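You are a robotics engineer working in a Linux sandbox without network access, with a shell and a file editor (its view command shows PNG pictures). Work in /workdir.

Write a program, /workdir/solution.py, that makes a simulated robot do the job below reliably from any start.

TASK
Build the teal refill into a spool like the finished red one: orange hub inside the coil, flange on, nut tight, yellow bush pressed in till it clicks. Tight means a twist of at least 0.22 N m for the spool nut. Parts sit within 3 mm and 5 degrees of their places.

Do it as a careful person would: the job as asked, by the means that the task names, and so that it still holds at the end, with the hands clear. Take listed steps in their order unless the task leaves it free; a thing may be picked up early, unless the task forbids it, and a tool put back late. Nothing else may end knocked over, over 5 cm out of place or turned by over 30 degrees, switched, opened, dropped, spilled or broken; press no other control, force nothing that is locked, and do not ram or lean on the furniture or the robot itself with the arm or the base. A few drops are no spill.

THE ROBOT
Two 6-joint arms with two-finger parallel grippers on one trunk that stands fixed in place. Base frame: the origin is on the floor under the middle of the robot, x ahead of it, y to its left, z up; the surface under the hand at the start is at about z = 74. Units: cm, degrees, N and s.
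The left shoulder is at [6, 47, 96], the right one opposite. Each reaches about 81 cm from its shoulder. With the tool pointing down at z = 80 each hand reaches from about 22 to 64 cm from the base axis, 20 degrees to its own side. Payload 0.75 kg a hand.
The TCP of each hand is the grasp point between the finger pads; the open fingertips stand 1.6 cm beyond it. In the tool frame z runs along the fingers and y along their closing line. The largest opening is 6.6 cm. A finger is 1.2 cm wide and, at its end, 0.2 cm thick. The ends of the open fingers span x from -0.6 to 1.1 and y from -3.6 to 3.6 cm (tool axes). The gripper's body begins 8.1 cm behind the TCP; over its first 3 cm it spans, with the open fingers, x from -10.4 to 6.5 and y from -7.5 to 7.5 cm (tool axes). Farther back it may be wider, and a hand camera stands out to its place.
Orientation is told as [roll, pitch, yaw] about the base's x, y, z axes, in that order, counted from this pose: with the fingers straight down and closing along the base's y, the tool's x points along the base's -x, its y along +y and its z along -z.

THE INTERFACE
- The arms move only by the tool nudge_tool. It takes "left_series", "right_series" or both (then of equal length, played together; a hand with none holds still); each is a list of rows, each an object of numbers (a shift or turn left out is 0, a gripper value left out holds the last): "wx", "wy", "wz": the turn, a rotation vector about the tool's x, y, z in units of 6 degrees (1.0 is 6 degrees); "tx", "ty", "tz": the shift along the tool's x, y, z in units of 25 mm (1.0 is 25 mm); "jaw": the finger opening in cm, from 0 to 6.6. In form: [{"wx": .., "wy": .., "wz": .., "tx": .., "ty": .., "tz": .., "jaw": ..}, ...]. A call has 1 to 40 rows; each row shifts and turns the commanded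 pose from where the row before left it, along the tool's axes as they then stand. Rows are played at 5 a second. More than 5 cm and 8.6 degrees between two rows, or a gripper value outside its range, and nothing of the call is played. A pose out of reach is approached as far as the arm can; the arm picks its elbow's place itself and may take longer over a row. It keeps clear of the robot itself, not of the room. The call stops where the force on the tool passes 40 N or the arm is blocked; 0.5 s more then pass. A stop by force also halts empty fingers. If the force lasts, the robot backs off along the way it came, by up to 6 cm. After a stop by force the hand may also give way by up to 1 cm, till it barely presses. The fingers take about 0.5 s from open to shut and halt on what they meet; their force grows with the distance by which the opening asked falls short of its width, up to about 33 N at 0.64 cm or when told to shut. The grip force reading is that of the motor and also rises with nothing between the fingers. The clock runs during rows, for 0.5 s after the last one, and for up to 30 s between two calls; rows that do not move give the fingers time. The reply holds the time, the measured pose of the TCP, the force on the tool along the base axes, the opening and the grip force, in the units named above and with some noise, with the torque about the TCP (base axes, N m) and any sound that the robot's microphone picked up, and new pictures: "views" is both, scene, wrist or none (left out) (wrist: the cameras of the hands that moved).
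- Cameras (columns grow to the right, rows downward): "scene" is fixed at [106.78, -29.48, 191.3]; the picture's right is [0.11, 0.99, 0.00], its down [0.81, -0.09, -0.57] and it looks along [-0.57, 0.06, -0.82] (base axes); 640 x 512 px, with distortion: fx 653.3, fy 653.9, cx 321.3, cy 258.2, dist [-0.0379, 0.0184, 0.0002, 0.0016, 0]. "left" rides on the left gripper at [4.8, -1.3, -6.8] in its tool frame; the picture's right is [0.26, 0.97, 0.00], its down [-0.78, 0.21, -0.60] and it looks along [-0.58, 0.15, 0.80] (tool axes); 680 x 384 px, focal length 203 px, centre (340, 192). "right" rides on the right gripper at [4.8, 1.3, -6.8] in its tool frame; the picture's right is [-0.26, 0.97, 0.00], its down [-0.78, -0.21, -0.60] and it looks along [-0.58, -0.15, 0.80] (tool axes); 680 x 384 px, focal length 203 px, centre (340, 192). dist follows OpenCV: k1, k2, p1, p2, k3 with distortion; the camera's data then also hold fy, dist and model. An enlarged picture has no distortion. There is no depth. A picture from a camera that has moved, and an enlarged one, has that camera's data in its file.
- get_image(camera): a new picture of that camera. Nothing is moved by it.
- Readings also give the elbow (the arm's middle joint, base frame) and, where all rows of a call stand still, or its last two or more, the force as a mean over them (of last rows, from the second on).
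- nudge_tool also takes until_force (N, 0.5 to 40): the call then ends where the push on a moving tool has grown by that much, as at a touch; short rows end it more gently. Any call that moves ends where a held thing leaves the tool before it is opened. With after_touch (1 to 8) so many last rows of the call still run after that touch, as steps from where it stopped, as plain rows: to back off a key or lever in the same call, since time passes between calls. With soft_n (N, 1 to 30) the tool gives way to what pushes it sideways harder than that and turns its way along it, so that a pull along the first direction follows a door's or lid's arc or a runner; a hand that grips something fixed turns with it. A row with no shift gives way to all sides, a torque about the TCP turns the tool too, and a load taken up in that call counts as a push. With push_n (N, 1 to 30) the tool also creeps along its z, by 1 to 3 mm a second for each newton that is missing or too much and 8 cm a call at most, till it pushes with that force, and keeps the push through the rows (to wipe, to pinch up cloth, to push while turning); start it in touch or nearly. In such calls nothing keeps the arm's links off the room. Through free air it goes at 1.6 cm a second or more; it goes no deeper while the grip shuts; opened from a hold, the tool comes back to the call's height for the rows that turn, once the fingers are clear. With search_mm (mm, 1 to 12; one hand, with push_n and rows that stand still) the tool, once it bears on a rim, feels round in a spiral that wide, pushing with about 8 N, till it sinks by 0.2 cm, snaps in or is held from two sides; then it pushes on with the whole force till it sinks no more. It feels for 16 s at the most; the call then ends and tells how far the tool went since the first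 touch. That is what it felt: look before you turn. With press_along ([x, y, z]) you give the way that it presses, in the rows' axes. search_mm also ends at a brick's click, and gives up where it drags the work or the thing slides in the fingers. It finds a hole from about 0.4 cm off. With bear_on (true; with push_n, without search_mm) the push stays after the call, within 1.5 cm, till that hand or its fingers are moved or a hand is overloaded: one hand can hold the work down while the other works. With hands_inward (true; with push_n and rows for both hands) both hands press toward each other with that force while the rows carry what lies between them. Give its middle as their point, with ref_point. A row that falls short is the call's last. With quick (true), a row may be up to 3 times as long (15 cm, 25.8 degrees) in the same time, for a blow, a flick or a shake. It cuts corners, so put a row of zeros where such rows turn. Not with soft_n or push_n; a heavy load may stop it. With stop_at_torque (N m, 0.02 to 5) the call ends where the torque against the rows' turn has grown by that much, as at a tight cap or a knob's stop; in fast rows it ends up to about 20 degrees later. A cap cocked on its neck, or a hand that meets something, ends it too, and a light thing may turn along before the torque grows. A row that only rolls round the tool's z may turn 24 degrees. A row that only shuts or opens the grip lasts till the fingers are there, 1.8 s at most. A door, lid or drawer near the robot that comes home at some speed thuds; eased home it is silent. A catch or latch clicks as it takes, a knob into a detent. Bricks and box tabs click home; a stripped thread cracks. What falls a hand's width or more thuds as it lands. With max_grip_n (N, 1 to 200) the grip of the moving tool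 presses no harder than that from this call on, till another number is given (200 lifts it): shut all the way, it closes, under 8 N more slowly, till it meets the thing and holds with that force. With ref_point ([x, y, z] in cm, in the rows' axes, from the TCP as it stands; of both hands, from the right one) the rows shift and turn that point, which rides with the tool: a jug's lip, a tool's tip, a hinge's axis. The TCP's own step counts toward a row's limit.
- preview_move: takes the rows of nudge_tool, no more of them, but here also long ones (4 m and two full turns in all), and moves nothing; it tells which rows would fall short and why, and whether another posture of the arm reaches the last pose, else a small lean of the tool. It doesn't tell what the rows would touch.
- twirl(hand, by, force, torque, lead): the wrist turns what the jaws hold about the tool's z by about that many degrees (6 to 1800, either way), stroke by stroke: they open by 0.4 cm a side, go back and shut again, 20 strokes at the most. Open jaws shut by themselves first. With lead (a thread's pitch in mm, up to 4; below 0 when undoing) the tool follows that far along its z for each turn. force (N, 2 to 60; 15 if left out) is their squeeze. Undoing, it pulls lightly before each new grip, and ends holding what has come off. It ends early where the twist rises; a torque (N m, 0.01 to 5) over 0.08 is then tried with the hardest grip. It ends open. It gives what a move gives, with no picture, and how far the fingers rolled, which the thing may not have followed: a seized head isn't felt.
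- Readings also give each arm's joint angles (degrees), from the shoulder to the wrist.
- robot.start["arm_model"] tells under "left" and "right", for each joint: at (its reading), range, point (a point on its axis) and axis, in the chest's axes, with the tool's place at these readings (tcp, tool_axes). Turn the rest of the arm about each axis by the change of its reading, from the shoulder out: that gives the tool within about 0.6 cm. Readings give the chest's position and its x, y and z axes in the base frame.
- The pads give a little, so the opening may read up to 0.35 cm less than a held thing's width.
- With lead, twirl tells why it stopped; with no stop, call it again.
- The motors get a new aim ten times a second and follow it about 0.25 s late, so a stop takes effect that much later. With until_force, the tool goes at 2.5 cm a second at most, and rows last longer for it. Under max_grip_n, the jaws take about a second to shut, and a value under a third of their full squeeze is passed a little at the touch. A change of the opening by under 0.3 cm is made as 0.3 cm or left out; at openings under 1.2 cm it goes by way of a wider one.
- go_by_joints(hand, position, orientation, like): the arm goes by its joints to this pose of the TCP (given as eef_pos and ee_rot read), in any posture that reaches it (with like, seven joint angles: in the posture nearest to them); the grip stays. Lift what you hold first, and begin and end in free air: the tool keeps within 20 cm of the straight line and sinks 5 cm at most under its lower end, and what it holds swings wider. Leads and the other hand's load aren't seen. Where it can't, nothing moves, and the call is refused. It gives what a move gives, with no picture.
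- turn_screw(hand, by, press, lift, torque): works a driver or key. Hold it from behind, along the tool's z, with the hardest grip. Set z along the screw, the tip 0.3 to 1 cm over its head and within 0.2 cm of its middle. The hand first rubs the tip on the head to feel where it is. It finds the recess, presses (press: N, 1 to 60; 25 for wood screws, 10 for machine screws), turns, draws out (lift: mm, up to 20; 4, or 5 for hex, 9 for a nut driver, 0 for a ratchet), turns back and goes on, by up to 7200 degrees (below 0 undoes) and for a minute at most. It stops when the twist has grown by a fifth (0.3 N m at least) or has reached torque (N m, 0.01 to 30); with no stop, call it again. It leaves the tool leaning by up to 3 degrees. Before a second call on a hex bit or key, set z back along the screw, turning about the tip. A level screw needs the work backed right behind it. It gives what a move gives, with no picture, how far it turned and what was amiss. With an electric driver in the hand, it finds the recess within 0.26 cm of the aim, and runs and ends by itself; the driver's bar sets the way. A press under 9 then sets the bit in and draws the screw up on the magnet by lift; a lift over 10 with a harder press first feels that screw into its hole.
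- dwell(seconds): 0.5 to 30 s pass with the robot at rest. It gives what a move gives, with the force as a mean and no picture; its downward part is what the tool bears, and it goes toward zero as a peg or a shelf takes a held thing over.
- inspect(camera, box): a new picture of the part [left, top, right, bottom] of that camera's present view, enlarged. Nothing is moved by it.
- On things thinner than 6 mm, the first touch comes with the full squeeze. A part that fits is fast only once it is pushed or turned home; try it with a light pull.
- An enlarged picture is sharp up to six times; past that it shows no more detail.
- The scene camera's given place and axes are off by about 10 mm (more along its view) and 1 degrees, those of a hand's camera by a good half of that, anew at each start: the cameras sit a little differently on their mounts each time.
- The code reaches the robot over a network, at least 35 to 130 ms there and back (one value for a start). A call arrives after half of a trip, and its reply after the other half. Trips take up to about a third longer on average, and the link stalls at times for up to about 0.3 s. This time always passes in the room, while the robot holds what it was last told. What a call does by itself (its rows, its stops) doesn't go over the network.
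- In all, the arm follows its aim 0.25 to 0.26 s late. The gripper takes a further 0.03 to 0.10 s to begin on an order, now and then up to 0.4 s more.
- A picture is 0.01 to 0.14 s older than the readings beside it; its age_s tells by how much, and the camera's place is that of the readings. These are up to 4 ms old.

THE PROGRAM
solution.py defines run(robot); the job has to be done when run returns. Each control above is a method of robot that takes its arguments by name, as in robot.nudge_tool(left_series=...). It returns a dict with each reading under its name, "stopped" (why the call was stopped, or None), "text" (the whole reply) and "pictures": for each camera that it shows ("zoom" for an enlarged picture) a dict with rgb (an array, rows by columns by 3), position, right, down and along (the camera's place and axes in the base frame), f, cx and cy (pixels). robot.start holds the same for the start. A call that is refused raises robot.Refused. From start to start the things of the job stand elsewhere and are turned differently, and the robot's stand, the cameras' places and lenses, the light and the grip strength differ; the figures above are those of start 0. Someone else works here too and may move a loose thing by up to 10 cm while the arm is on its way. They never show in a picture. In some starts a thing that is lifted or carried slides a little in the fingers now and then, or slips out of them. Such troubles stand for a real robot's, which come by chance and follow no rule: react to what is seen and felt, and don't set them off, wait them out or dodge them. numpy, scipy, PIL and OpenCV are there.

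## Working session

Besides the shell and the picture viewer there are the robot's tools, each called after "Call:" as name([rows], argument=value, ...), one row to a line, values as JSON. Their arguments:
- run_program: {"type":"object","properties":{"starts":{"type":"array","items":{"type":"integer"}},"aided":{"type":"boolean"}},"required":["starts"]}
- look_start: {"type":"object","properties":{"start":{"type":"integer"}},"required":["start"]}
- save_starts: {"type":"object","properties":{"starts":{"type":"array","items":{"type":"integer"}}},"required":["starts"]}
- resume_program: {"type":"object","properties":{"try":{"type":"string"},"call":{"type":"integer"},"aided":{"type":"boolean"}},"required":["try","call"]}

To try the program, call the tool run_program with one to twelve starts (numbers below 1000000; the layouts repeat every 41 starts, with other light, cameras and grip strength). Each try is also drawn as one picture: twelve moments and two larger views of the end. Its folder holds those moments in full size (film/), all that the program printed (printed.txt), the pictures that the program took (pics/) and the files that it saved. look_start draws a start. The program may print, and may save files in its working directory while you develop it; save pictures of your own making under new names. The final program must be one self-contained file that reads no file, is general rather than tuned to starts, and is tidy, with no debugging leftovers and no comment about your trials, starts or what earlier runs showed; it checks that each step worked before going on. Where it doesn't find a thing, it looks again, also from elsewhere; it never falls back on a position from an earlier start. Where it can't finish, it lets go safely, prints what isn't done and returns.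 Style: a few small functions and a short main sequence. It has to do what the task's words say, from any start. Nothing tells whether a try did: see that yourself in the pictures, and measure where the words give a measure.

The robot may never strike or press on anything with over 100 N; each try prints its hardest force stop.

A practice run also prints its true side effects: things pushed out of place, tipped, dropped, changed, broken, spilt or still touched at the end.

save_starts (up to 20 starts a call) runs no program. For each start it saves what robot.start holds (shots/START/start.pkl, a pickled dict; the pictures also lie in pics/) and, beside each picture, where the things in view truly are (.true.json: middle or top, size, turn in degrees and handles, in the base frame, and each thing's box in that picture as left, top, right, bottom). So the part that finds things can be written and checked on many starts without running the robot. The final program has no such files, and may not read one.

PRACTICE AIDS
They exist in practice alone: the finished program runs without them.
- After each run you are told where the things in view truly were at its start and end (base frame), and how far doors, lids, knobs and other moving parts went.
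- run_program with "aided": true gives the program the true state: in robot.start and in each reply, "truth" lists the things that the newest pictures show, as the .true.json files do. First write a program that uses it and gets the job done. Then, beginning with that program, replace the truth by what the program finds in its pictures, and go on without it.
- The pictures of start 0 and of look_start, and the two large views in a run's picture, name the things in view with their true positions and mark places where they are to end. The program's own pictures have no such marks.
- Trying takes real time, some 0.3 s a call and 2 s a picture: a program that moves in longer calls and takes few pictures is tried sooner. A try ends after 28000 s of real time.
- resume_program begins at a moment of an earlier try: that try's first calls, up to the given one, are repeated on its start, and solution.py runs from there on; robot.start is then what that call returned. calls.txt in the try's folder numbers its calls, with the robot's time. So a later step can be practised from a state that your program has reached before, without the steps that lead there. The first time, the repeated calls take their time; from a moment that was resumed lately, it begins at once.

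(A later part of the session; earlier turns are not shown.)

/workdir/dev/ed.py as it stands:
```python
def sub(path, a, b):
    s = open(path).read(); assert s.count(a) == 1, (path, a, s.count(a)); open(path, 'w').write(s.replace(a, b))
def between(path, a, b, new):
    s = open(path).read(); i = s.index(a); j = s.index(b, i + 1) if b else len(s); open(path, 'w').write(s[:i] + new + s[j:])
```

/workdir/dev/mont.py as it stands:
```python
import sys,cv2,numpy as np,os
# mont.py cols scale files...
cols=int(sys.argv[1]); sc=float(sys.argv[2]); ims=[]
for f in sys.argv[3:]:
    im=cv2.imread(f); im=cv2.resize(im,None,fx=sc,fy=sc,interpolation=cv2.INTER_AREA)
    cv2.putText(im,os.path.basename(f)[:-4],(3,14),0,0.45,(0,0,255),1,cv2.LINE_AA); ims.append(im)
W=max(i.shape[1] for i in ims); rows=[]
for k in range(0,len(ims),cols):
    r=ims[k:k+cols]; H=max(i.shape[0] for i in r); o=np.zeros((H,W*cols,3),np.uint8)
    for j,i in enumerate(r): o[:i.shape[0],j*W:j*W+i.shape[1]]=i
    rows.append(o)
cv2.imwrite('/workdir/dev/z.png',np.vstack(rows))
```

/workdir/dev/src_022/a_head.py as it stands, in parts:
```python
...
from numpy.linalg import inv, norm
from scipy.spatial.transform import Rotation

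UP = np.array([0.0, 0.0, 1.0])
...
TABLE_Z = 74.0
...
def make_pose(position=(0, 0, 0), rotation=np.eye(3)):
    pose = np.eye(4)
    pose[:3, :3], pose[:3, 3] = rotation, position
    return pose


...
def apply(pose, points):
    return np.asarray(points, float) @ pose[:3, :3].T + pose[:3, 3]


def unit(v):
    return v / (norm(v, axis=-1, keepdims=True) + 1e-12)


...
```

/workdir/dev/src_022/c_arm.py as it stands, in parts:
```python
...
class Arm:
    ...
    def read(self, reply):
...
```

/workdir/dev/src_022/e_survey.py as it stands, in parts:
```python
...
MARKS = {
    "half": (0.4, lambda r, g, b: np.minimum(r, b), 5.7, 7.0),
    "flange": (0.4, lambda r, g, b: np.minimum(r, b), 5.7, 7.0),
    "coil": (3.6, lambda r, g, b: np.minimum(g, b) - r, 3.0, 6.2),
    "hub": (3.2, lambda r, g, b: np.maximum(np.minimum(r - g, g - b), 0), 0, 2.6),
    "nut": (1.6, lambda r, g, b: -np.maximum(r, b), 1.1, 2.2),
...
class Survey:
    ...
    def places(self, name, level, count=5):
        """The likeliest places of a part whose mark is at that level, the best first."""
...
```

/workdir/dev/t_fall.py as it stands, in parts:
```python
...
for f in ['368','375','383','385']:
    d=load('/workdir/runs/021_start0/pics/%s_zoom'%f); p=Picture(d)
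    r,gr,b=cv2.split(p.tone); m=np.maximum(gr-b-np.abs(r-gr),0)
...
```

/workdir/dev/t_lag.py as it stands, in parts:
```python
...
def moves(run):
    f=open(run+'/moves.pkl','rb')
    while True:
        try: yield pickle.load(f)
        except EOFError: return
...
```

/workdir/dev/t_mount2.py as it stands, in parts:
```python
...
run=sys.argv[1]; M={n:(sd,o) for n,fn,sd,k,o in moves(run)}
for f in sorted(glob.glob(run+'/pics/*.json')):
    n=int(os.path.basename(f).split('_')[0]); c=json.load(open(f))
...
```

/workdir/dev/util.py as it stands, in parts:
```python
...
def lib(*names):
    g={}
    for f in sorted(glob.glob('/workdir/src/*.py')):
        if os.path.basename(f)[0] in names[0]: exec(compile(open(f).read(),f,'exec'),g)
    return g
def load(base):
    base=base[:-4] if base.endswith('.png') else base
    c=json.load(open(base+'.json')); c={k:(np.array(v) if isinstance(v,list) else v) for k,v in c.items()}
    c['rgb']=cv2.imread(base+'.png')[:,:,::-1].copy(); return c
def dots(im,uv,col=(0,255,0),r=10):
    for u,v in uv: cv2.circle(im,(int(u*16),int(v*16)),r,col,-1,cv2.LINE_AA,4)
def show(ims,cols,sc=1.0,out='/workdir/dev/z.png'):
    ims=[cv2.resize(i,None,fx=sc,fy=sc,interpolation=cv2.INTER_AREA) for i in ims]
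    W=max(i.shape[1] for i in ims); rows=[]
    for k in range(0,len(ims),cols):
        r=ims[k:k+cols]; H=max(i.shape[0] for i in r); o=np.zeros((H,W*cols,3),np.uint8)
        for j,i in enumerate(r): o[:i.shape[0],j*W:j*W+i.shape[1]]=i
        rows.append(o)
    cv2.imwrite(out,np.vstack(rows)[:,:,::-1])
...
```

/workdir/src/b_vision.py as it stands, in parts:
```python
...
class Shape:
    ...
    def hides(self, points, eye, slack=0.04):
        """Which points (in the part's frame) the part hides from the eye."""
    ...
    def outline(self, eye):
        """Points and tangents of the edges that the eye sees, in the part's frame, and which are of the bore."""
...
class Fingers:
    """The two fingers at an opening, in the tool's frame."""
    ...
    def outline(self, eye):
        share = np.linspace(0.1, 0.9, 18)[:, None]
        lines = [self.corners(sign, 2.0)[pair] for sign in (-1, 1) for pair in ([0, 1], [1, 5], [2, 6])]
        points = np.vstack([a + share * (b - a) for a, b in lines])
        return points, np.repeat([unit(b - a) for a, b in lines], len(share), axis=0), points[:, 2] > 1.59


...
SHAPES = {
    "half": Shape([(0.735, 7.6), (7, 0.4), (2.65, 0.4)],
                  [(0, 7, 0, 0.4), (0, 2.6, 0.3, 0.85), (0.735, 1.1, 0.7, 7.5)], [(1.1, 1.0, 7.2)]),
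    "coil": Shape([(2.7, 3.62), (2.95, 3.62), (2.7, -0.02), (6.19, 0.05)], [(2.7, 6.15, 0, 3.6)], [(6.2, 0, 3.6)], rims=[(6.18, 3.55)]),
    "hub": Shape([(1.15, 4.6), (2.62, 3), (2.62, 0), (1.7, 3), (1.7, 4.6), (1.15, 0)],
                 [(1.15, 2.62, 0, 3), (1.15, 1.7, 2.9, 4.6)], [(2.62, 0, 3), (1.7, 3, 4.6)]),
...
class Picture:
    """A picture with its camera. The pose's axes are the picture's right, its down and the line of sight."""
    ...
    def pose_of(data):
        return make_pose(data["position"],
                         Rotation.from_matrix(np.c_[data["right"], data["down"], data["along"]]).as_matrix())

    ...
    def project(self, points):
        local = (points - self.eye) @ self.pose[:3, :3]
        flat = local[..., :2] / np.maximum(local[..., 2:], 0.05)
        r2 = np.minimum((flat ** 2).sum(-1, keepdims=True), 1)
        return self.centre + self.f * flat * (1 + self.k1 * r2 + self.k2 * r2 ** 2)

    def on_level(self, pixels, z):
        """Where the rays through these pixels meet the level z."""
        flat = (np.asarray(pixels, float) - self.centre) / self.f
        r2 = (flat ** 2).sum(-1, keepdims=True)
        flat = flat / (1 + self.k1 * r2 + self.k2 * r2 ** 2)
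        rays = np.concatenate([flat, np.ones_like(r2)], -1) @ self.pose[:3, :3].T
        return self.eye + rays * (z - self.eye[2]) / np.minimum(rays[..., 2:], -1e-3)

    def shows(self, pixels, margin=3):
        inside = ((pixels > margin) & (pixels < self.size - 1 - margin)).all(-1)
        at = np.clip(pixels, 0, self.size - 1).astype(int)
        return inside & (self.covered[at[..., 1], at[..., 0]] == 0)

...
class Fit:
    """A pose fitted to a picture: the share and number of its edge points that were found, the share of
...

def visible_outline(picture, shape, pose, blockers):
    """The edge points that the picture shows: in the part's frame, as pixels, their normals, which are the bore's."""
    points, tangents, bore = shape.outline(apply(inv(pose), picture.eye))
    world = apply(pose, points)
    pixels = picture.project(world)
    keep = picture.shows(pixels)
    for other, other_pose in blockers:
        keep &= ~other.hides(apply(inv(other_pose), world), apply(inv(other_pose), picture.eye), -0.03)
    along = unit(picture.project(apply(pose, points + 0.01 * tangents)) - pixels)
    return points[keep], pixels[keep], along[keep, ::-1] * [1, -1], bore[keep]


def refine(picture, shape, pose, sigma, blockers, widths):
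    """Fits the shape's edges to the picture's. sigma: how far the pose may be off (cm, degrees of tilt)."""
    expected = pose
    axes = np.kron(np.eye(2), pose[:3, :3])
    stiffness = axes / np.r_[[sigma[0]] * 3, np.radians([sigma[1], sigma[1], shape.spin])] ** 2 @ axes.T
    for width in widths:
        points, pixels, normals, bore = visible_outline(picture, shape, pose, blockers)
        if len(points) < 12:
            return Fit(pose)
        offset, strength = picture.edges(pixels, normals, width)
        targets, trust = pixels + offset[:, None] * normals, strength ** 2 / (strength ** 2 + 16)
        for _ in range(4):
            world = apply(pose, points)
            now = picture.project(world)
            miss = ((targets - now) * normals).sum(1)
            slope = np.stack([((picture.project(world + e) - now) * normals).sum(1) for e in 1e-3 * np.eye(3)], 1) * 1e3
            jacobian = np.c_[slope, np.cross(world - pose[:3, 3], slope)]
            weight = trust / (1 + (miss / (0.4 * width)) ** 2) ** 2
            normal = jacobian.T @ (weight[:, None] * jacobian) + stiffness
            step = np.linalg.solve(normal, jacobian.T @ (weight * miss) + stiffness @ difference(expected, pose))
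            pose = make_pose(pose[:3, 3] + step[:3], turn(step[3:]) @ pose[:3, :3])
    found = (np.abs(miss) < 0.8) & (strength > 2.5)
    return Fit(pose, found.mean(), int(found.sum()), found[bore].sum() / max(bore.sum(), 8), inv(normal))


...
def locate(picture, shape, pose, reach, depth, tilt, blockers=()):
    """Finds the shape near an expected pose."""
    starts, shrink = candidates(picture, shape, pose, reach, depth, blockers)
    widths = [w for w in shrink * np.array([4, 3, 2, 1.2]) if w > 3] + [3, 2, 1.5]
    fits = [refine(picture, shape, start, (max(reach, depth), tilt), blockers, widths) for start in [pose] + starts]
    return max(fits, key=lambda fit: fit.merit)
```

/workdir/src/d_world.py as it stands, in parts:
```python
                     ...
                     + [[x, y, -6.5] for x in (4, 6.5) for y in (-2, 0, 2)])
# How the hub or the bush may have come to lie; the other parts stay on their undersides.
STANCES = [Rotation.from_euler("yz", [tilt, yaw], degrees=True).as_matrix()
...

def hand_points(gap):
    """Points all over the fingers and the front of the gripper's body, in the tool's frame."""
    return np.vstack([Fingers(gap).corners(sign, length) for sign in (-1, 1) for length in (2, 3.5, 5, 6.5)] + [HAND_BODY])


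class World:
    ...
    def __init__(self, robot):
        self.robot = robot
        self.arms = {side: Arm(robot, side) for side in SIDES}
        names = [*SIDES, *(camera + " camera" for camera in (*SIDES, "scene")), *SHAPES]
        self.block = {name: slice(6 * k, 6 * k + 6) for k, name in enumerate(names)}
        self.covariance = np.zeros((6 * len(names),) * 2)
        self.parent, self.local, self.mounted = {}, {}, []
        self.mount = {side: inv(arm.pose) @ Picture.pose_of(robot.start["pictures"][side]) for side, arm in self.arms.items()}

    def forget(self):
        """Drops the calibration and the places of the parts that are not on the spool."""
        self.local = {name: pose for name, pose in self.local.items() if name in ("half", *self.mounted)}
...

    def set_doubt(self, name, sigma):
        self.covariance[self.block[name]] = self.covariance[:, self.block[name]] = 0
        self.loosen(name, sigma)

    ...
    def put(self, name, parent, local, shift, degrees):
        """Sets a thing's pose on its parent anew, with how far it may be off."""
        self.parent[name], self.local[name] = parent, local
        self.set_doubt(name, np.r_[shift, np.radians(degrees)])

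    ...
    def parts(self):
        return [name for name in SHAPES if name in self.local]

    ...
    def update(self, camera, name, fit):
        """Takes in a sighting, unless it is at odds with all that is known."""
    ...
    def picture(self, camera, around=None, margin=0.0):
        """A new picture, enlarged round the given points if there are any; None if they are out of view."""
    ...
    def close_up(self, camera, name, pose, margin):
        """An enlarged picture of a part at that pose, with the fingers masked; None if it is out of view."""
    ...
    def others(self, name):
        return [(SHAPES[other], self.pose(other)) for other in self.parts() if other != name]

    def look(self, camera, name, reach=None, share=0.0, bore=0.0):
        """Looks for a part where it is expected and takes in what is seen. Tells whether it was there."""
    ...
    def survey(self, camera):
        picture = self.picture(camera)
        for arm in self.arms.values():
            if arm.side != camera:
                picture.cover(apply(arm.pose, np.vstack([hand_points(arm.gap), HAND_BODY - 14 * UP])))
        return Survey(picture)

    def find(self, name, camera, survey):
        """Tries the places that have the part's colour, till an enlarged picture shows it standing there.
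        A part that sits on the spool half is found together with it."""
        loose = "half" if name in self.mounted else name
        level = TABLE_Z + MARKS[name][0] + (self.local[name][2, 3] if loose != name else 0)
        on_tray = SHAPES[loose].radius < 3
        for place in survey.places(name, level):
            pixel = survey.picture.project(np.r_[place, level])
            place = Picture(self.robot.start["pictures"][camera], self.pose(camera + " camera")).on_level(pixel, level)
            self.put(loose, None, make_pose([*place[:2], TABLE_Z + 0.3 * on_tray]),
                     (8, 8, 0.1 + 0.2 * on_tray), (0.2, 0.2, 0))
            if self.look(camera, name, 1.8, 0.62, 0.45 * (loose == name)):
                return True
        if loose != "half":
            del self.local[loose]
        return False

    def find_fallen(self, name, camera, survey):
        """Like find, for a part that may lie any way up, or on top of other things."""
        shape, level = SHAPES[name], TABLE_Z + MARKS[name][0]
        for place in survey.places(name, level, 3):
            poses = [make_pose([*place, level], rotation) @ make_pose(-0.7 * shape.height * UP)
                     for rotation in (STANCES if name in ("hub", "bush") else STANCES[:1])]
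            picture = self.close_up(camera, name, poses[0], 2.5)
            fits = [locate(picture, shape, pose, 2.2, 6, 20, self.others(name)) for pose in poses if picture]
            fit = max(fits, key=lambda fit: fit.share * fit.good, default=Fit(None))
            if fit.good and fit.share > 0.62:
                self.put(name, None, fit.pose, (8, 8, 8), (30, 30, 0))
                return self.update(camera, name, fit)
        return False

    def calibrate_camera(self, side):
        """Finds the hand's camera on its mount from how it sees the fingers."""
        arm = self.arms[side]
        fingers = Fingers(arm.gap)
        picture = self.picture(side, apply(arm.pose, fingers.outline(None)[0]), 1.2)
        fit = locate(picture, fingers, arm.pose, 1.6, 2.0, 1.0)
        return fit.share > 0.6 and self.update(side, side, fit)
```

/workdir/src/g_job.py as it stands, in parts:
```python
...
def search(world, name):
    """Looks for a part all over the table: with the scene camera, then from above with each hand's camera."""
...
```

```bash
cd /workdir; sed -n '1,28p' runs/023_start17/log.txt | cut -c1-150; grep -E "^\[(29[5-9]|30[0-8]|44[4-9]|45[0-4]|45[89]|46[0-9]|47[0-4])\]" runs/023_start17/log.txt | cut -c1-150
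```

```text
[0] TAKE_STOCK
[5]    fit001 wrist other sh0.99 n107 b1.00 reach1.6 d[-0.75 -0.4  -0.5 ] tilt[ 82.95 138.16]
[6]    fit002 wrist other sh0.98 n106 b1.00 reach1.6 d[0.42 0.75 0.01] tilt[-79.01 140.08]
[8]    fit003 scene half sh0.55 n147 b0.00 reach1.8 d[1.01 0.88 0.85] tilt[-0.64 -0.35]
[9]    fit004 scene half sh0.97 n259 b1.00 reach1.8 d[0.69 0.5  0.64] tilt[-0.62 -0.35]
[10]    fit005 scene coil sh0.89 n304 b1.00 reach1.8 d[-0.3  -0.17  0.09] tilt[-0.21  0.17]
[11]    fit006 scene hub sh0.89 n262 b1.00 reach1.8 d[0.59 0.05 0.25] tilt[ 0.06 -0.41]
[12]    fit007 scene flange sh0.98 n311 b1.00 reach1.8 d[ 0.01 -0.02 -0.09] tilt[0.01 0.01]
[13]    fit008 scene nut sh0.71 n119 b0.91 reach1.8 d[-0.93 -0.17 -0.26] tilt[0.1  0.29]
[14]    fit009 scene bush sh0.79 n137 b0.91 reach1.8 d[-0.02  0.03  0.35] tilt[ 0.05 -0.03]
[15]    fit010 wrist hub sh0.96 n280 b1.00 reach10.4 d[-0.68  0.66  0.34] tilt[ 0.29 -0.27]
[16]    fit011 wrist coil sh0.83 n228 b1.00 reach1.5 d[ 0.27 -0.05 -0.02] tilt[-0.33 -0.46]
[17]    fit012 wrist half sh0.06 n17 b0.00 reach0.9 d[-0.04  0.1   0.09] tilt[ 0.24 -0.39]
[18]    fit013 wrist flange sh0.92 n291 b1.00 reach8.0 d[-0.16  0.58  0.55] tilt[ 0.1  -1.14]
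[19]    fit014 wrist half sh0.98 n256 b1.00 reach1.4 d[ 0.34 -0.07 -0.01] tilt[-0.03  0.08]
[20]    fit015 wrist coil sh0.85 n128 b0.94 reach0.7 d[ 0.1   0.08 -0.15] tilt[-0.39 -0.71]
[20] DRAW_HALF_NEAR half
[20] PUT_ON coil
[21] MOVE_TO_SPOT left coil (np.float64(-30.0), 32, 1) [39.5  -1.75 74.  ]
[21] PICK left coil (np.float64(-30.0), 32, 1)
[24]    fit016 wrist coil sh0.91 n258 b1.00 reach3.2 d[-0.12 -0.23  0.3 ] tilt[0.16 0.17]
[26]    fit017 wrist coil sh0.90 n226 b0.98 reach0.5 d[ 0.06  0.01 -0.03] tilt[-0.36 -0.36]
[29]    settle 3: [ 0.05 -0.16  1.6 ] -> [-0.   -0.05 -0.07] [ 0.3  0.4 -0.4]
[31]    fit018 wrist coil sh0.89 n211 b0.89 reach0.5 d[-0.02 -0.02 -0.01] tilt[-0.27 -0.19]
[33]    settle 2: [ 0.04  0.22 -0.48] -> [0.07 0.01 0.05] [-0.1 -0.2 -0.2]
[36]    fit019 wrist coil sh0.90 n177 b0.97 reach1.3 d[-0.2   0.35  0.04] tilt[0.46 0.46]
[38]    fit020 wrist coil sh0.83 n164 b0.84 reach1.0 d[0.01 0.   0.  ] tilt[0.47 0.43]
[40]    fit021 wrist coil sh0.80 n158 b0.79 reach1.0 d[0. 0. 0.] tilt[ 0.39 -0.68]
[303]    fit101 wrist nut sh0.72 n136 b0.87 reach1.8 d[ 0.07  0.02 -0.16] tilt[-0.83 -0.6 ]
[305] PICK right nut (np.float64(-13.253705823673073), 0, 0)
[308]    fit102 wrist nut sh0.76 n151 b0.96 reach3.1 d[ 0.27  0.38 -0.07] tilt[ 4.08 -6.97]
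[308]       REJECTED right nut
[308] TROUBLE in pick the nut is not where it was
[308] TROUBLE in put_on the nut is not where it was
[308] RECOVER nut
[444]    fit147 wrist flange sh0.95 n163 b0.00 reach2.4 d[0.32 0.38 0.  ] tilt[0.02 0.04]
[445]    fit148 wrist half sh0.46 n26 b0.52 reach0.6 d[-0.36 -0.05  1.05] tilt[ 1.12 -1.02]
[446]    fit149 wrist nut sh0.68 n55 b0.12 reach0.6 d[ 0.    0.01 -0.04] tilt[-0.47  0.47]
[446]   REL confirm nut [0.01 0.   5.73] [ 0.01 -0.28] | T [0.  0.  5.8] tilt 0 yaw 12.0; half [51.6, -16.2] yaw -170.0
[446] PUT_ON bush
[449] MOVE_TO_SPOT left bush (np.float64(0.0), 4, 0) [36.5  -1.75 74.  ]
[449] PICK left bush (np.float64(0.0), 4, 0)
[452]    fit150 wrist bush sh0.84 n116 b0.67 reach6.4 d[ 0.79 -0.41 -0.29] tilt[-6.36 -9.07]
[454]    fit151 wrist bush sh0.32 n45 b0.16 reach0.7 d[ 0.69 -0.57  0.07] tilt[ 0.79 -0.45]
[454] TROUBLE in pick the bush is not where it was
[454] TROUBLE in move_to_spot the bush is not where it was
[454] TROUBLE in put_on the bush is not where it was
[454] RECOVER bush
[458] TAKE_STOCK bush
[461]    fit152 wrist other sh1.00 n108 b1.00 reach1.6 d[-0.68 -0.43 -0.57] tilt[ 73.08 134.79]
[462]    fit153 wrist other sh1.00 n108 b1.00 reach1.6 d[0.42 0.75 0.01] tilt[-74.27 140.79]
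[464]    fit154 scene flange sh0.87 n222 b0.16 reach1.8 d[0.63 0.39 0.61] tilt[-0.63 -0.35]
[465]    fit155 wrist flange sh0.00 n0 b0.00 reach12.1 d[0. 0. 0.] tilt[ 0.06 -0.02]
[466]    fit156 wrist flange sh0.79 n180 b0.41 reach9.8 d[-1.2   0.69  0.66] tilt[ 0.21 -1.03]
[466] PUT_ON bush
[466] SEARCH bush
[468]    fit157 scene bush sh0.82 n141 b1.00 reach2.2 d[ 0.43 -0.07 -0.12] tilt[ 0.06 -0.05]
[468]    fit158 scene bush sh0.48 n82 b0.51 reach2.2 d[-0.38  0.01  1.32] tilt[ 3.62 97.14]
[468]    fit159 scene bush sh0.28 n41 b0.16 reach2.2 d[ 0.73  0.24 -0.08] tilt[-3.03 51.05]
[468]    fit160 scene bush sh0.29 n45 b0.18 reach2.2 d[-1.9   0.04 -2.1 ] tilt[-36.34  48.42]
[468]    fit161 scene bush sh0.28 n44 b0.16 reach2.2 d[-2.09  0.32 -2.  ] tilt[-36.51  47.48]
[468]    fit162 scene bush sh0.17 n31 b0.20 reach2.2 d[4.26 0.17 2.91] tilt[-69.25   6.01]
[468]    fit163 scene bush sh0.22 n44 b0.02 reach2.2 d[-4.64  0.25 -5.38] tilt[-64.66  -7.58]
[468]    fit164 scene bush sh0.24 n69 b0.11 reach2.2 d[-0.05  0.24 -1.52] tilt[-48.1  -32.56]
[468]    fit165 scene bush sh0.25 n72 b0.24 reach2.2 d[ 3.78 -0.09  2.31] tilt[-42.92 -34.2 ]
[468]    fit166 scene bush sh0.23 n62 b0.00 reach2.2 d[-0.08 -0.07 -0.32] tilt[-18.45 -40.92]
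[468]    fit167 scene bush sh0.23 n59 b0.00 reach2.2 d[ 2.22 -0.23  1.79] tilt[ -1.59 -42.37]
[468]    fit168 scene bush sh0.21 n48 b0.00 reach2.2 d[-1.75  0.12 -1.69] tilt[ 22.38 -54.77]
[468]    fit169 scene bush sh0.28 n80 b0.07 reach2.2 d[3.37 0.23 2.38] tilt[ 47.11 -35.07]
[468]    fit170 scene bush sh0.31 n91 b0.02 reach2.2 d[1.07 0.22 0.13] tilt[ 50.85 -33.28]
[468]    fit171 scene bush sh0.24 n43 b0.04 reach2.2 d[-3.15 -0.04 -4.09] tilt[51.17  4.53]
[468]    fit172 scene bush sh0.25 n44 b0.18 reach2.2 d[-2.76 -0.14 -2.46] tilt[56.96 30.19]
[468]    fit173 scene bush sh0.28 n44 b0.13 reach2.2 d[-2.25 -0.22 -2.21] tilt[40.4 44.2]
[468]    fit174 scene bush sh0.27 n40 b0.22 reach2.2 d[-0.01 -0.15 -1.12] tilt[27.97 58.29]
[468]    fit175 scene bush sh0.26 n38 b0.16 reach2.2 d[ 0.72 -0.23 -0.  ] tilt[10.4  52.31]
[468]    fit176 scene bush sh0.48 n82 b0.51 reach2.2 d[-0.2   0.01  0.67] tilt[ 3.58 97.14]
[468]    fit177 scene bush sh0.47 n81 b0.49 reach2.2 d[-0.26  0.48  0.7 ] tilt[ 3.57 97.2 ]
[468]    fit178 scene bush sh0.25 n43 b0.07 reach2.2 d[-4.63  0.14 -4.72] tilt[-53.65  58.87]
[468]    fit179 scene bush sh0.30 n50 b0.16 reach2.2 d[-4.08  0.46 -3.94] tilt[-47.34  59.24]
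[468]    fit180 scene bush sh0.19 n57 b0.62 reach2.2 d[-6.69 -1.8  -6.82] tilt[-89.7   1.2]
[468]    fit181 scene bush sh0.32 n91 b0.09 reach2.2 d[-2.2   0.11 -2.12] tilt[-90.01   1.58]
[468]    fit182 scene bush sh0.20 n45 b0.00 reach2.2 d[-1.5   0.1  -1.57] tilt[-80.96 -41.49]
[468]    fit183 scene bush sh0.23 n53 b0.00 reach2.2 d[-0.13  0.05 -1.37] tilt[-60.7  -73.54]
[468]    fit184 scene bush sh0.18 n42 b0.00 reach2.2 d[-2.06  0.36 -2.32] tilt[ -6.53 -93.01]
[468]    fit185 scene bush sh0.23 n53 b0.00 reach2.2 d[-0.39 -0.09 -0.72] tilt[ -2.52 -92.81]
[468]    fit186 scene bush sh0.19 n44 b0.00 reach2.2 d[ 4.64 -0.11  3.2 ] tilt[ 26.5 -81.1]
[468]    fit187 scene bush sh0.22 n50 b0.00 reach2.2 d[-3.03 -0.02 -3.99] tilt[ 55.28 -77.68]
[468]    fit188 scene bush sh0.26 n73 b0.04 reach2.2 d[ 5.53 -0.37  5.23] tilt[88.42 -6.87]
[468]    fit189 scene bush sh0.39 n113 b0.11 reach2.2 d[-2.6  -0.07 -2.63] tilt[88.21 -7.14]
[468]    fit190 scene bush sh0.24 n71 b0.42 reach2.2 d[-2.21 -0.52 -3.22] tilt[95.45  5.99]
[468]    fit191 scene bush sh0.26 n43 b0.16 reach2.2 d[-2.62 -0.33 -2.72] tilt[44.93 57.19]
[468]    fit192 scene bush sh0.26 n42 b0.13 reach2.2 d[-1.05 -0.09 -1.68] tilt[42.44 58.17]
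[468]    fit193 scene bush sh0.48 n83 b0.51 reach2.2 d[-0.29 -0.47  0.67] tilt[ 3.67 97.16]
[468]    fit194 scene bush sh0.23 n41 b0.04 reach2.2 d[-1.    0.01 -1.26] tilt[  3.35 104.96]
[468]    fit195 scene bush sh0.19 n56 b0.36 reach2.2 d[-0.38  0.12 -2.49] tilt[-69.4  111.77]
[468]    fit196 scene bush sh0.23 n70 b0.24 reach2.2 d[-3.97  0.21 -3.87] tilt[-82.38 102.06]
[468]    fit197 scene bush sh0.26 n69 b0.19 reach2.2 d[2.53 0.01 1.8 ] tilt[-101.24   69.31]
[468]    fit198 scene bush sh0.21 n56 b0.03 reach2.2 d[1.3  0.1  0.99] tilt[-103.51   59.22]
[468]    fit199 scene bush sh0.21 n48 b0.00 reach2.2 d[-4.09  0.19 -3.69] tilt[-125.79   -7.87]
[468]    fit200 scene bush sh0.21 n50 b0.00 reach2.2 d[1.44 0.11 0.06] tilt[-97.61 -79.94]
[468]    fit201 scene bush sh0.23 n54 b0.00 reach2.2 d[-2.18  0.19 -2.16] tilt[ -70.16 -107.76]
[468]    fit202 scene bush sh0.24 n58 b0.00 reach2.2 d[-1.93  0.03 -1.84] tilt[ -49.63 -118.54]
[468]    fit203 scene bush sh0.19 n54 b0.00 reach2.2 d[ 0.15 -0.09  0.03] tilt[  -2.8  -130.83]
[468]    fit204 scene bush sh0.22 n53 b0.00 reach2.2 d[-2.28  0.16 -2.1 ] tilt[  62.94 -111.73]
[468]    fit205 scene bush sh0.21 n51 b0.00 reach2.2 d[-2.12 -0.22 -2.17] tilt[  58.83 -113.81]
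[468]    fit206 scene bush sh0.24 n55 b0.00 reach2.2 d[-2.51 -0.24 -2.17] tilt[106.38 -86.2 ]
[468]    fit207 scene bush sh0.22 n50 b0.00 reach2.2 d[-4.01 -0.24 -3.82] tilt[117.67 -64.55]
[468]    fit208 scene bush sh0.23 n60 b0.07 reach2.2 d[ 0.13 -0.2  -0.1 ] tilt[107.3   53.73]
[468]    fit209 scene bush sh0.24 n72 b0.20 reach2.2 d[ 3.52 -0.29  2.6 ] tilt[104.95  59.32]
[468]    fit210 scene bush sh0.26 n78 b0.44 reach2.2 d[-6.45 -0.22 -5.85] tilt[ 75.76 109.7 ]
[468]    fit211 scene bush sh0.18 n32 b0.22 reach2.2 d[-2.21 -0.16 -3.57] tilt[ 25.74 110.22]
[468]    fit212 scene bush sh0.36 n83 b0.00 reach2.2 d[ 0.35 -0.07  0.01] tilt[ -23.63 -178.08]
[469] MOVE_TO_SPOT left bush (np.float64(0.0), 4, 0) [36.75 -1.75 74.  ]
[469] PICK left bush (np.float64(0.0), 4, 0)
[472]    fit213 wrist bush sh0.85 n116 b0.69 reach6.8 d[ 0.33 -0.35 -0.52] tilt[-7.61 -7.98]
[474]    fit214 wrist bush sh0.88 n126 b0.69 reach0.7 d[ 0.28 -0.47 -0.04] tilt[5.05 5.88]
[474]       REJECTED left bush
[474] TROUBLE in pick the bush is not where it was
[474] TROUBLE in move_to_spot the bush is not where it was
[474] TROUBLE in put_on the bush is not where it was
[474] RECOVER bush
```

```bash
cd /workdir; grep -E "^\[(12[0-9]|13[0-3]|21[0-9]|22[0-9]|23[0-9]|24[0-9])\]" runs/023_start55/log.txt | cut -c1-170;  grep -E "^\[(36[0-9]|370)\]" runs/023_start19/log.txt | cut -c1-150; grep -E "^\[(13[0-9])\]" runs/023_start18/log.txt | cut -c1-150
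```

```text
[126]    fit044 wrist hub sh0.72 n204 b0.45 reach2.1 d[-0.04 -0.18  0.02] tilt[-0.13 -0.28]
[128] PICK right hub (np.float64(0.0), 0, 0)
[131]    fit045 wrist hub sh0.90 n281 b0.84 reach3.1 d[0.27 0.28 0.11] tilt[0.52 0.19]
[133]    fit046 wrist hub sh0.04 n11 b0.04 reach0.5 d[ 0.04 -0.04  0.11] tilt[ 0.23 -1.  ]
[133] TROUBLE in pick the hub is not where it was
[133] TROUBLE in put_on the hub is not where it was
[133] RECOVER hub
[211]    fit133 wrist flange sh0.94 n248 b1.00 reach0.4 d[0.04 0.03 0.04] tilt[ 0.06 -0.09]
[211]    settle 0: [ 0.05  0.   -0.08] -> [ 0.05  0.   -0.08] [-0.1  0.2 -0.1]
[214]    fit134 wrist flange sh0.93 n227 b0.91 reach1.1 d[ 0.02 -0.06  0.  ] tilt[-0.   0.9]
[216]    fit135 wrist flange sh0.92 n224 b0.88 reach0.7 d[ 0.  0. -0.] tilt[-0.06  0.82]
[216] CARRY_TO_SPOOL right flange
[218]    fit136 wrist flange sh0.90 n219 b0.86 reach0.7 d[ 0. -0.  0.] tilt[-0.56  0.37]
[219]    fit137 wrist coil sh0.98 n90 b1.00 reach1.4 d[ 0.05 -0.09  0.08] tilt[ 0.07 -0.12]
[220]    fit138 wrist half sh1.00 n58 b1.00 reach0.4 d[-0.05 -0.07  0.01] tilt[-0.55  0.35]
[221]   !! nudge_tool {} stopped in row 9 (right hand): the held thing left the tool; the commanded pose is now the measured one []
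[221] TROUBLE in carry_to_spool the right hand was stopped: stopped in row 9 (right hand): the held thing left the tool; the commanded pose is now the measured one
[221]   REL carry_to_spool flange [ 0.05 -0.11  9.63] [-0.26 -0.32] | T [ 0.   -0.3   5.23] tilt 12 yaw -164.0; half [53.0, -23.7] yaw -89.0
[221] TROUBLE in put_on the right hand was stopped: stopped in row 9 (right hand): the held thing left the tool; the commanded pose is now the measured one
[221] RECOVER flange
[228]    fit139 wrist coil sh0.00 n0 b0.00 reach1.2 d[0. 0. 0.] tilt[0.2  0.12]
[229]    fit140 wrist half sh0.95 n60 b1.00 reach1.2 d[ 0.03  0.01 -0.14] tilt[0.02 0.01]
[230]    fit141 wrist flange sh0.35 n99 b0.13 reach1.4 d[-0.17 -0.07 -0.07] tilt[5.   0.25]
[230] TAKE_STOCK flange
[235]    fit142 wrist other sh1.00 n108 b1.00 reach1.6 d[ 0.96 -0.51 -1.08] tilt[ 82.4  138.96]
[236]    fit143 wrist other sh1.00 n108 b1.00 reach1.6 d[ 0.74 -0.08  0.76] tilt[-85.33 138.56]
[238]    fit144 scene coil sh0.25 n80 b0.03 reach1.8 d[ 0.02 -1.05  1.75] tilt[-4.06 -5.07]
[239]    fit145 scene coil sh0.06 n19 b0.13 reach1.8 d[-0.02 -2.43  1.99] tilt[ 1.26 -1.39]
[240]    fit146 scene coil sh0.05 n17 b0.00 reach1.8 d[2.71 0.01 4.84] tilt[ 0.93 -2.37]
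[241]    fit147 scene coil sh0.08 n26 b0.03 reach1.8 d[-0.52 -2.19  1.46] tilt[ 3.05 -2.48]
[242]    fit148 scene coil sh0.10 n28 b0.11 reach1.8 d[-2.51 -0.13  0.08] tilt[ 1.73 -4.26]
[242] SEARCH coil
[244]    fit149 scene coil sh0.24 n79 b0.03 reach1.8 d[ 0.02 -1.05  1.73] tilt[-4.16 -5.15]
[245]    fit150 scene coil sh0.05 n16 b0.00 reach1.8 d[ 1.96 -1.72  3.25] tilt[-0.03 -2.52]
[246]    fit151 scene coil sh0.07 n23 b0.10 reach1.8 d[ 0.37 -2.61  3.87] tilt[3.25 0.57]
[247]    fit152 scene coil sh0.12 n28 b0.11 reach1.8 d[ 1.78  1.22 -0.68] tilt[ 0.83 -3.07]
[248]    fit153 scene coil sh0.14 n35 b0.11 reach1.8 d[-0.05 -3.01 -0.32] tilt[-1.91 -2.37]
[365]    fit124 wrist bush sh0.61 n76 b0.69 reach1.9 d[ 0.31 -0.22 -0.16] tilt[-5.86 -7.66]
[367] PICK right bush (np.float64(0.0), 0, 0)
[370]    fit125 wrist bush sh0.74 n102 b0.67 reach3.1 d[ 0.03  0.22 -0.02] tilt[ 4.75 -9.45]
[370]       REJECTED right bush
[370] TROUBLE in pick the bush is not where it was
[370] TROUBLE in put_on the bush is not where it was
[370] RECOVER bush
[133] GOT_DOWN right hub
[134]    fit049 wrist hub sh0.83 n175 b0.91 reach0.7 d[ 0.02 -0.   -0.01] tilt[ 0.28 -0.22]
[134]   REL got_down hub [0.1  0.04 3.19] [ 0.29 -0.28] | T [0.1 0.1 3.1] tilt 1 yaw -145.0; half [51.3, -32.8] yaw -90.0
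[134]   REL lower hub [0.1  0.04 3.19] [ 0.29 -0.28] | T [0.1 0.1 3.1] tilt 1 yaw -145.0; half [51.3, -32.8] yaw -90.0
[138]    fit050 wrist coil sh0.74 n197 b0.90 reach1.8 d[0.   0.1  0.06] tilt[1.77 2.85]
[138]       REJECTED right coil
[139]    fit051 wrist half sh0.84 n69 b0.82 reach1.8 d[ 0.09  0.02 -0.09] tilt[0.22 0.24]
```

```bash
cd /workdir; d=runs/023_start17; python3 dev/mont.py 3 0.7 $d/fit102.jpg $d/fit150.jpg $d/fit151.jpg $d/fit213.jpg $d/fit214.jpg runs/023_start19/fit125.jpg runs/023_start55/fit045.jpg runs/023_start55/fit046.jpg runs/023_start55/fit141.jpg; grep -E "^\[(45[0-4]|47[0-4])\]" $d/calls.log | cut -c1-150
```

```text
[450] t562.5 nudge l n3  p[30.04, 34.18, 99.25] r[-1.6, -21.3, -27.7] F[1.4, -2.0, 1.3] T[0.24, 0.18, -0.02] gap 4.51 gf 0.0
[451] t565.8 nudge l n13  p[44.53, 17.46, 87.62] r[0.3, -4.6, -37.6] F[-11.2, 9.2, -0.6] T[-0.17, -0.26, 0.04] gap 4.51 gf 0.0
[453] t567.9 nudge l n6  p[43.8, 17.91, 80.24] r[0.4, -11.1, -38.7] F[2.2, -1.3, 5.3] T[0.27, 0.22, -0.05] gap 4.51 gf 0.1
[470] t591.3 nudge l n3  p[31.87, 32.8, 98.95] r[0.7, -26.3, -28.9] F[-0.3, 1.0, 0.3] T[-0.11, 0.05, 0.05] gap 4.51 gf 0.1
[471] t594.4 nudge l n12  p[44.93, 17.52, 86.49] r[0.1, -2.8, -37.6] F[-12.0, 10.0, -0.2] T[-0.14, -0.32, -0.02] gap 4.51 gf 0.1
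[473] t596.4 nudge l n5  p[44.07, 17.88, 80.23] r[-0.2, -11.8, -37.5] F[3.4, -3.8, 3.9] T[0.25, 0.19, -0.07] gap 4.51 gf 0.2
```

View /workdir/dev/z.png

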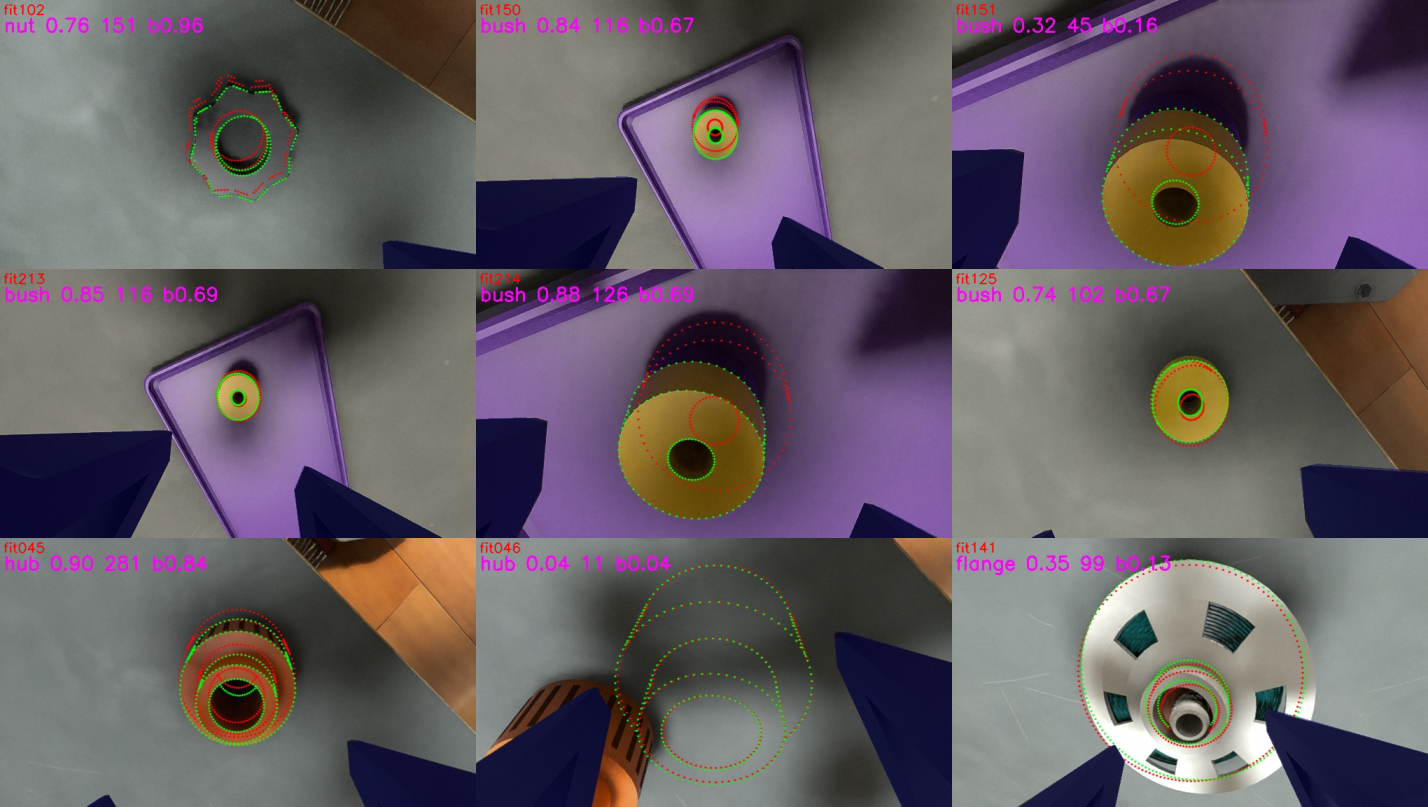

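```bash
cd /workdir; cat > /tmp/e4.py <<'EOF'
import sys; sys.path.insert(0, "dev")
from ed import *
b = "src/b_vision.py"
between(b, "def visible_outline", "def refine", '''def visible_outline(picture, shape, pose, blockers, width=0):
    """The edge points that the picture shows: in the part's frame, as pixels, their normals, which are the bore's.
    Of two edges that run within width pixels of each other, the later one is left out."""
    points, tangents, bore = shape.outline(apply(inv(pose), picture.eye))
    world = apply(pose, points)
    pixels = picture.project(world)
    keep = picture.shows(pixels)
    for other, other_pose in blockers:
        keep &= ~other.hides(apply(inv(other_pose), world), apply(inv(other_pose), picture.eye), -0.03)
    along = unit(picture.project(apply(pose, points + 0.01 * tangents)) - pixels)
    normals, spacing = along[:, ::-1] * [1, -1], 0.17 * picture.f / norm(pose[:3, 3] - picture.eye)
    apart = pixels[:, None] - pixels
    twins = ((np.abs(apart * normals[:, None]).sum(2) >= 0) & (np.abs((apart * normals[:, None]).sum(2)) < width)
             & (np.abs((apart * along[:, None]).sum(2)) < spacing) & (cdist(points, points) > 0.4) & keep)
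    keep &= ~np.tril(twins).any(1)
    return points[keep], pixels[keep], normals[keep], bore[keep]


''')
sub(b, '''    twins = ((np.abs(apart * normals[:, None]).sum(2) >= 0) & (np.abs((apart * normals[:, None]).sum(2)) < width)
             & (np.abs((apart * along[:, None]).sum(2)) < spacing) & (cdist(points, points) > 0.4) & keep)
''', '''    twins = (np.abs((apart * normals[:, None]).sum(2)) < width) & (np.abs((apart * along[:, None]).sum(2)) < spacing)
    twins &= (cdist(points, points) > 0.4) & keep
''')
sub(b, "visible_outline(picture, shape, pose, blockers)\n        if len(points) < 12:\n            return Fit(pose)", "visible_outline(picture, shape, pose, blockers, width + 1)\n        if len(points) < 12:\n            return Fit(pose)")
sub("src/a_head.py", "from scipy.spatial.transform", "from scipy.spatial.distance import cdist\nfrom scipy.spatial.transform")
EOF
cp src/b_vision.py /tmp/b_old.py; python3 /tmp/e4.py
cat > dev/t_tilt.py <<'EOF'
import sys,re; sys.path.insert(0,'/workdir/dev')
from util import *
g=lib('abc'); old=dict(g); exec(open('/tmp/b_old.py').read(),old)
def picfile(run,call):
    fs=sorted(glob.glob(run+'/pics/*.json')); calls=[l.split() for l in open(run+'/calls.txt') if re.search('inspect|get_image',l)]
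    k=[int(c[0]) for c in calls].index(call); fs=[f for f in fs if not os.path.basename(f).startswith('000') and 'true' not in f]
    return fs[k][:-5]
ims=[]
for run,call,name,z,reach,tilt in [('023_start17',308,'nut',74,3.1,6),('023_start17',452,'bush',74.5,6.4,8),('023_start17',472,'bush',74.5,6.8,8),('023_start17',474,'bush',74.5,1.5,8),('023_start19',365,'bush',74,1.9,8),('023_start19',370,'bush',74,3.1,8),('023_start55',131,'hub',74,3.1,6)]:
    d=load(picfile('/workdir/runs/'+run,call)); out=[]
    for L in old,g:
        p=L['Picture'](d); sh=L['SHAPES'][name]
        r,gr,b=cv2.split(p.tone); m=np.maximum(gr-b-np.abs(r-gr),0) if name=='bush' else None
        uv=(340,200) if m is None else np.unravel_index(cv2.GaussianBlur(m,(0,0),20).argmax(),m.shape)[::-1]
        pose=L['make_pose'](p.on_level(uv,z+sh.height)-[0,0,sh.height]); t=time.time()
        f=L['locate'](p,sh,pose,reach,reach,tilt)
        out.append('sh%.2f n%d tilt%s sd%.1f %.2fs'%(f.share,f.count,np.degrees(L['swing'](L['UP'],f.pose[:3,2]))[:2],np.degrees(np.sqrt(np.trace(f.covariance[3:,3:]))),time.time()-t))
    print(run,call,name,' | '.join(out))
    im=d['rgb'].copy(); dots(im,g['visible_outline'](p,sh,f.pose,[],2.5)[1],(255,0,0),12); ims.append(im)
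show(ims,3,0.7)
EOF
python3 dev/t_tilt.py
```

```text
023_start17 308 nut sh0.77 n151 tilt[ 4.59 -8.65] sd0.7 0.27s | sh0.78 n138 tilt[ 1.19 -1.36] sd0.7 0.37s
023_start17 452 bush sh0.86 n136 tilt[ -7.79 -13.01] sd3.0 0.13s | sh0.89 n107 tilt[ 0.17 -0.55] sd1.8 0.18s
023_start17 472 bush sh0.87 n138 tilt[ -7.24 -11.02] sd3.1 0.17s | sh0.92 n109 tilt[-0.   -0.26] sd1.9 0.20s
023_start17 474 bush sh0.89 n127 tilt[-0.18 -0.09] sd1.1 0.16s | sh0.90 n123 tilt[-0.17 -0.09] sd1.1 0.22s
023_start19 365 bush sh0.64 n88 tilt[-5.58 -6.87] sd1.5 0.13s | sh0.90 n110 tilt[-0.65  2.58] sd1.2 0.16s
023_start19 370 bush sh0.76 n105 tilt[ 3.14 -7.82] sd1.4 0.15s | sh0.91 n109 tilt[-2.55  1.32] sd1.3 0.19s
023_start55 131 hub sh0.90 n281 tilt[-1.61  3.5 ] sd1.0 0.20s | sh0.91 n248 tilt[-1.61  3.54] sd1.0 0.42s
```

View /workdir/dev/z.png

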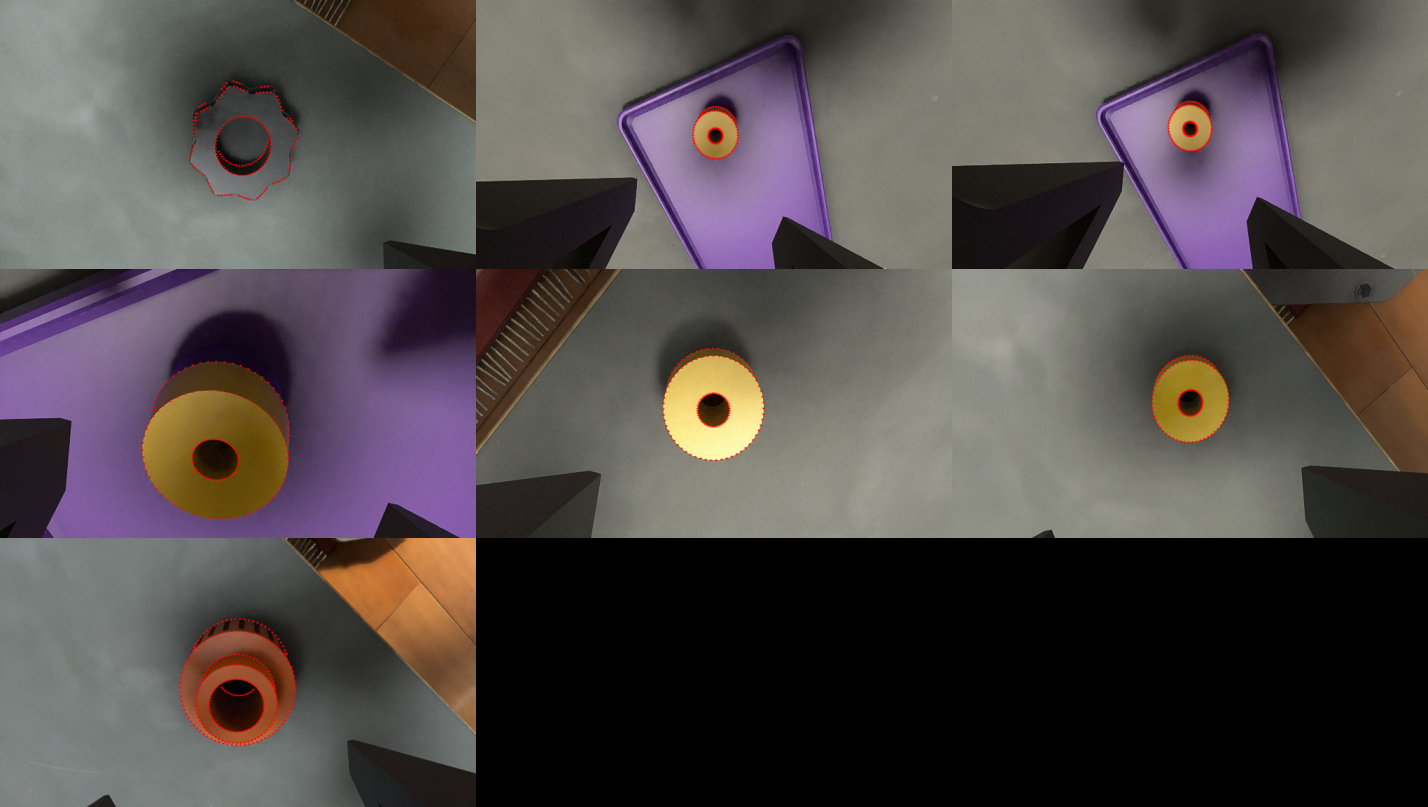

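```bash
cd /workdir; cat > /tmp/e5.py <<'EOF'
import sys; sys.path.insert(0, "dev")
from ed import *
d = "src/d_world.py"
between(d, "        self.mount = {side", "    def set_doubt", '''        self.mount = {side: inv(arm.pose) @ Picture.pose_of(robot.start["pictures"][side]) for side, arm in self.arms.items()}
        self.put("scene camera", None, Picture.pose_of(robot.start["pictures"]["scene"]), (1, 1, 1.5), (1, 1, 1))

''')
between(d, "    def find(self", None, '''    def find(self, name, camera, survey):
        """Tries the places that have the part's colour, till an enlarged picture shows it standing there.
        A part that sits on the spool half is found together with it."""
        loose = "half" if name in self.mounted else name
        level = TABLE_Z + MARKS[name][0] + (self.local[name][2, 3] if loose != name else 0)
        on_tray, before = SHAPES[loose].radius < 3, self.local.get(loose)
        for place in survey.places(name, level):
            pixel = survey.picture.project(np.r_[place, level])
            place = Picture(self.robot.start["pictures"][camera], self.pose(camera + " camera")).on_level(pixel, level)
            self.put(loose, None, make_pose([*place[:2], TABLE_Z + 0.3 * on_tray]),
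                     (8, 8, 0.1 + 0.2 * on_tray), (0.2, 0.2, 0))
            if self.look(camera, name, 1.8, 0.62, 0.45 * (loose == name)):
                return True
        self.put(loose, None, before, (1, 1, 0.1), (0.2, 0.2, 0))
        return False

    def find_fallen(self, name, camera, survey):
        """Like find, for a part that may lie any way up, or on top of the others."""
        shape, level, eye = SHAPES[name], TABLE_Z + MARKS[name][0], survey.picture.eye
        for place in survey.places(name, level, 3):
            point = np.r_[place, level]
            while any(other.hides(apply(inv(pose), [point - UP]), apply(inv(pose), eye))[0] for other, pose in self.others(name)):
                point += unit(eye - point)
            poses = [make_pose(point, rotation) @ make_pose(-0.7 * shape.height * UP) for rotation in STANCES[name]]
            picture = self.close_up(camera, name, poses[0], 2.5)
            fits = [locate(picture, shape, pose, 2.2, 6, 20, self.others(name)) for pose in poses if picture]
            fit = max(fits, key=lambda fit: fit.share * fit.good, default=Fit(None))
            if fit.good and fit.share > 0.62:
                self.put(name, None, fit.pose, (8, 8, 8), (30, 30, 0))
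                return self.update(camera, name, fit)
        return False

    def calibrate(self, side):
        """Starts an arm's calibration anew: its camera is found on its mount from how it sees the fingers,
        and tied to the scene camera by parts that both see while nothing moves."""
        arm, fingers = self.arms[side], Fingers(self.arms[side].gap)
        arm.offsets, arm.travelled = np.zeros(6), 0.0
        self.set_doubt(side, np.radians([0.6, 1.3, 1.3, 1.5, 2.5, 2.5]))
        self.put(side + " camera", side, self.mount[side], (0.5, 0.5, 0.8), (0.6, 0.6, 0.6))
        picture = self.picture(side, apply(arm.pose, fingers.outline(None)[0]), 1.2)
        fit = locate(picture, fingers, arm.pose, 1.6, 2.0, 1.0)
        if fit.share > 0.6:
            self.update(side, side, fit)
        large = [name for name in self.parts() if SHAPES[name].radius > 2.5]
        for name in sorted(large, key=lambda name: norm((self.pose(name) - arm.pose)[:3, 3]))[:3]:
            if self.look("scene", name, share=0.62):
                self.look(side, name, share=0.62)
''')
sub(d, "return [name for name in SHAPES if name in self.local]", "return [name for name in SHAPES if self.local.get(name) is not None]")
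between(d, "# How the hub or the bush", "def hand_points", '''

def stances(tilts):
    """The ways in which a part may lie with its axis at these tilts."""
    return [Rotation.from_euler("yz", [tilt, yaw], degrees=True).as_matrix() for tilt in tilts
            for yaw in range(0, 360, 20 if tilt > 45 else 45) if tilt % 180 or not yaw]


STANCES = {name: stances((0, 62, 90, 120, 180) if name in ("hub", "bush") else (0, 14, 28)) for name in SHAPES}


''')
EOF
echo; sed -n '/def update/,/return True/p' src/d_world.py | grep -n "self.local"
```

```text
16:        for thing in self.local:
18:            self.local[thing] = self.local[thing] @ make_pose(own[:3], turn(own[3:]))
21:            self.local[name] = self.local[name] @ make_pose(rotation=turn(np.arctan2(lobe[1], lobe[0]) * UP))
```

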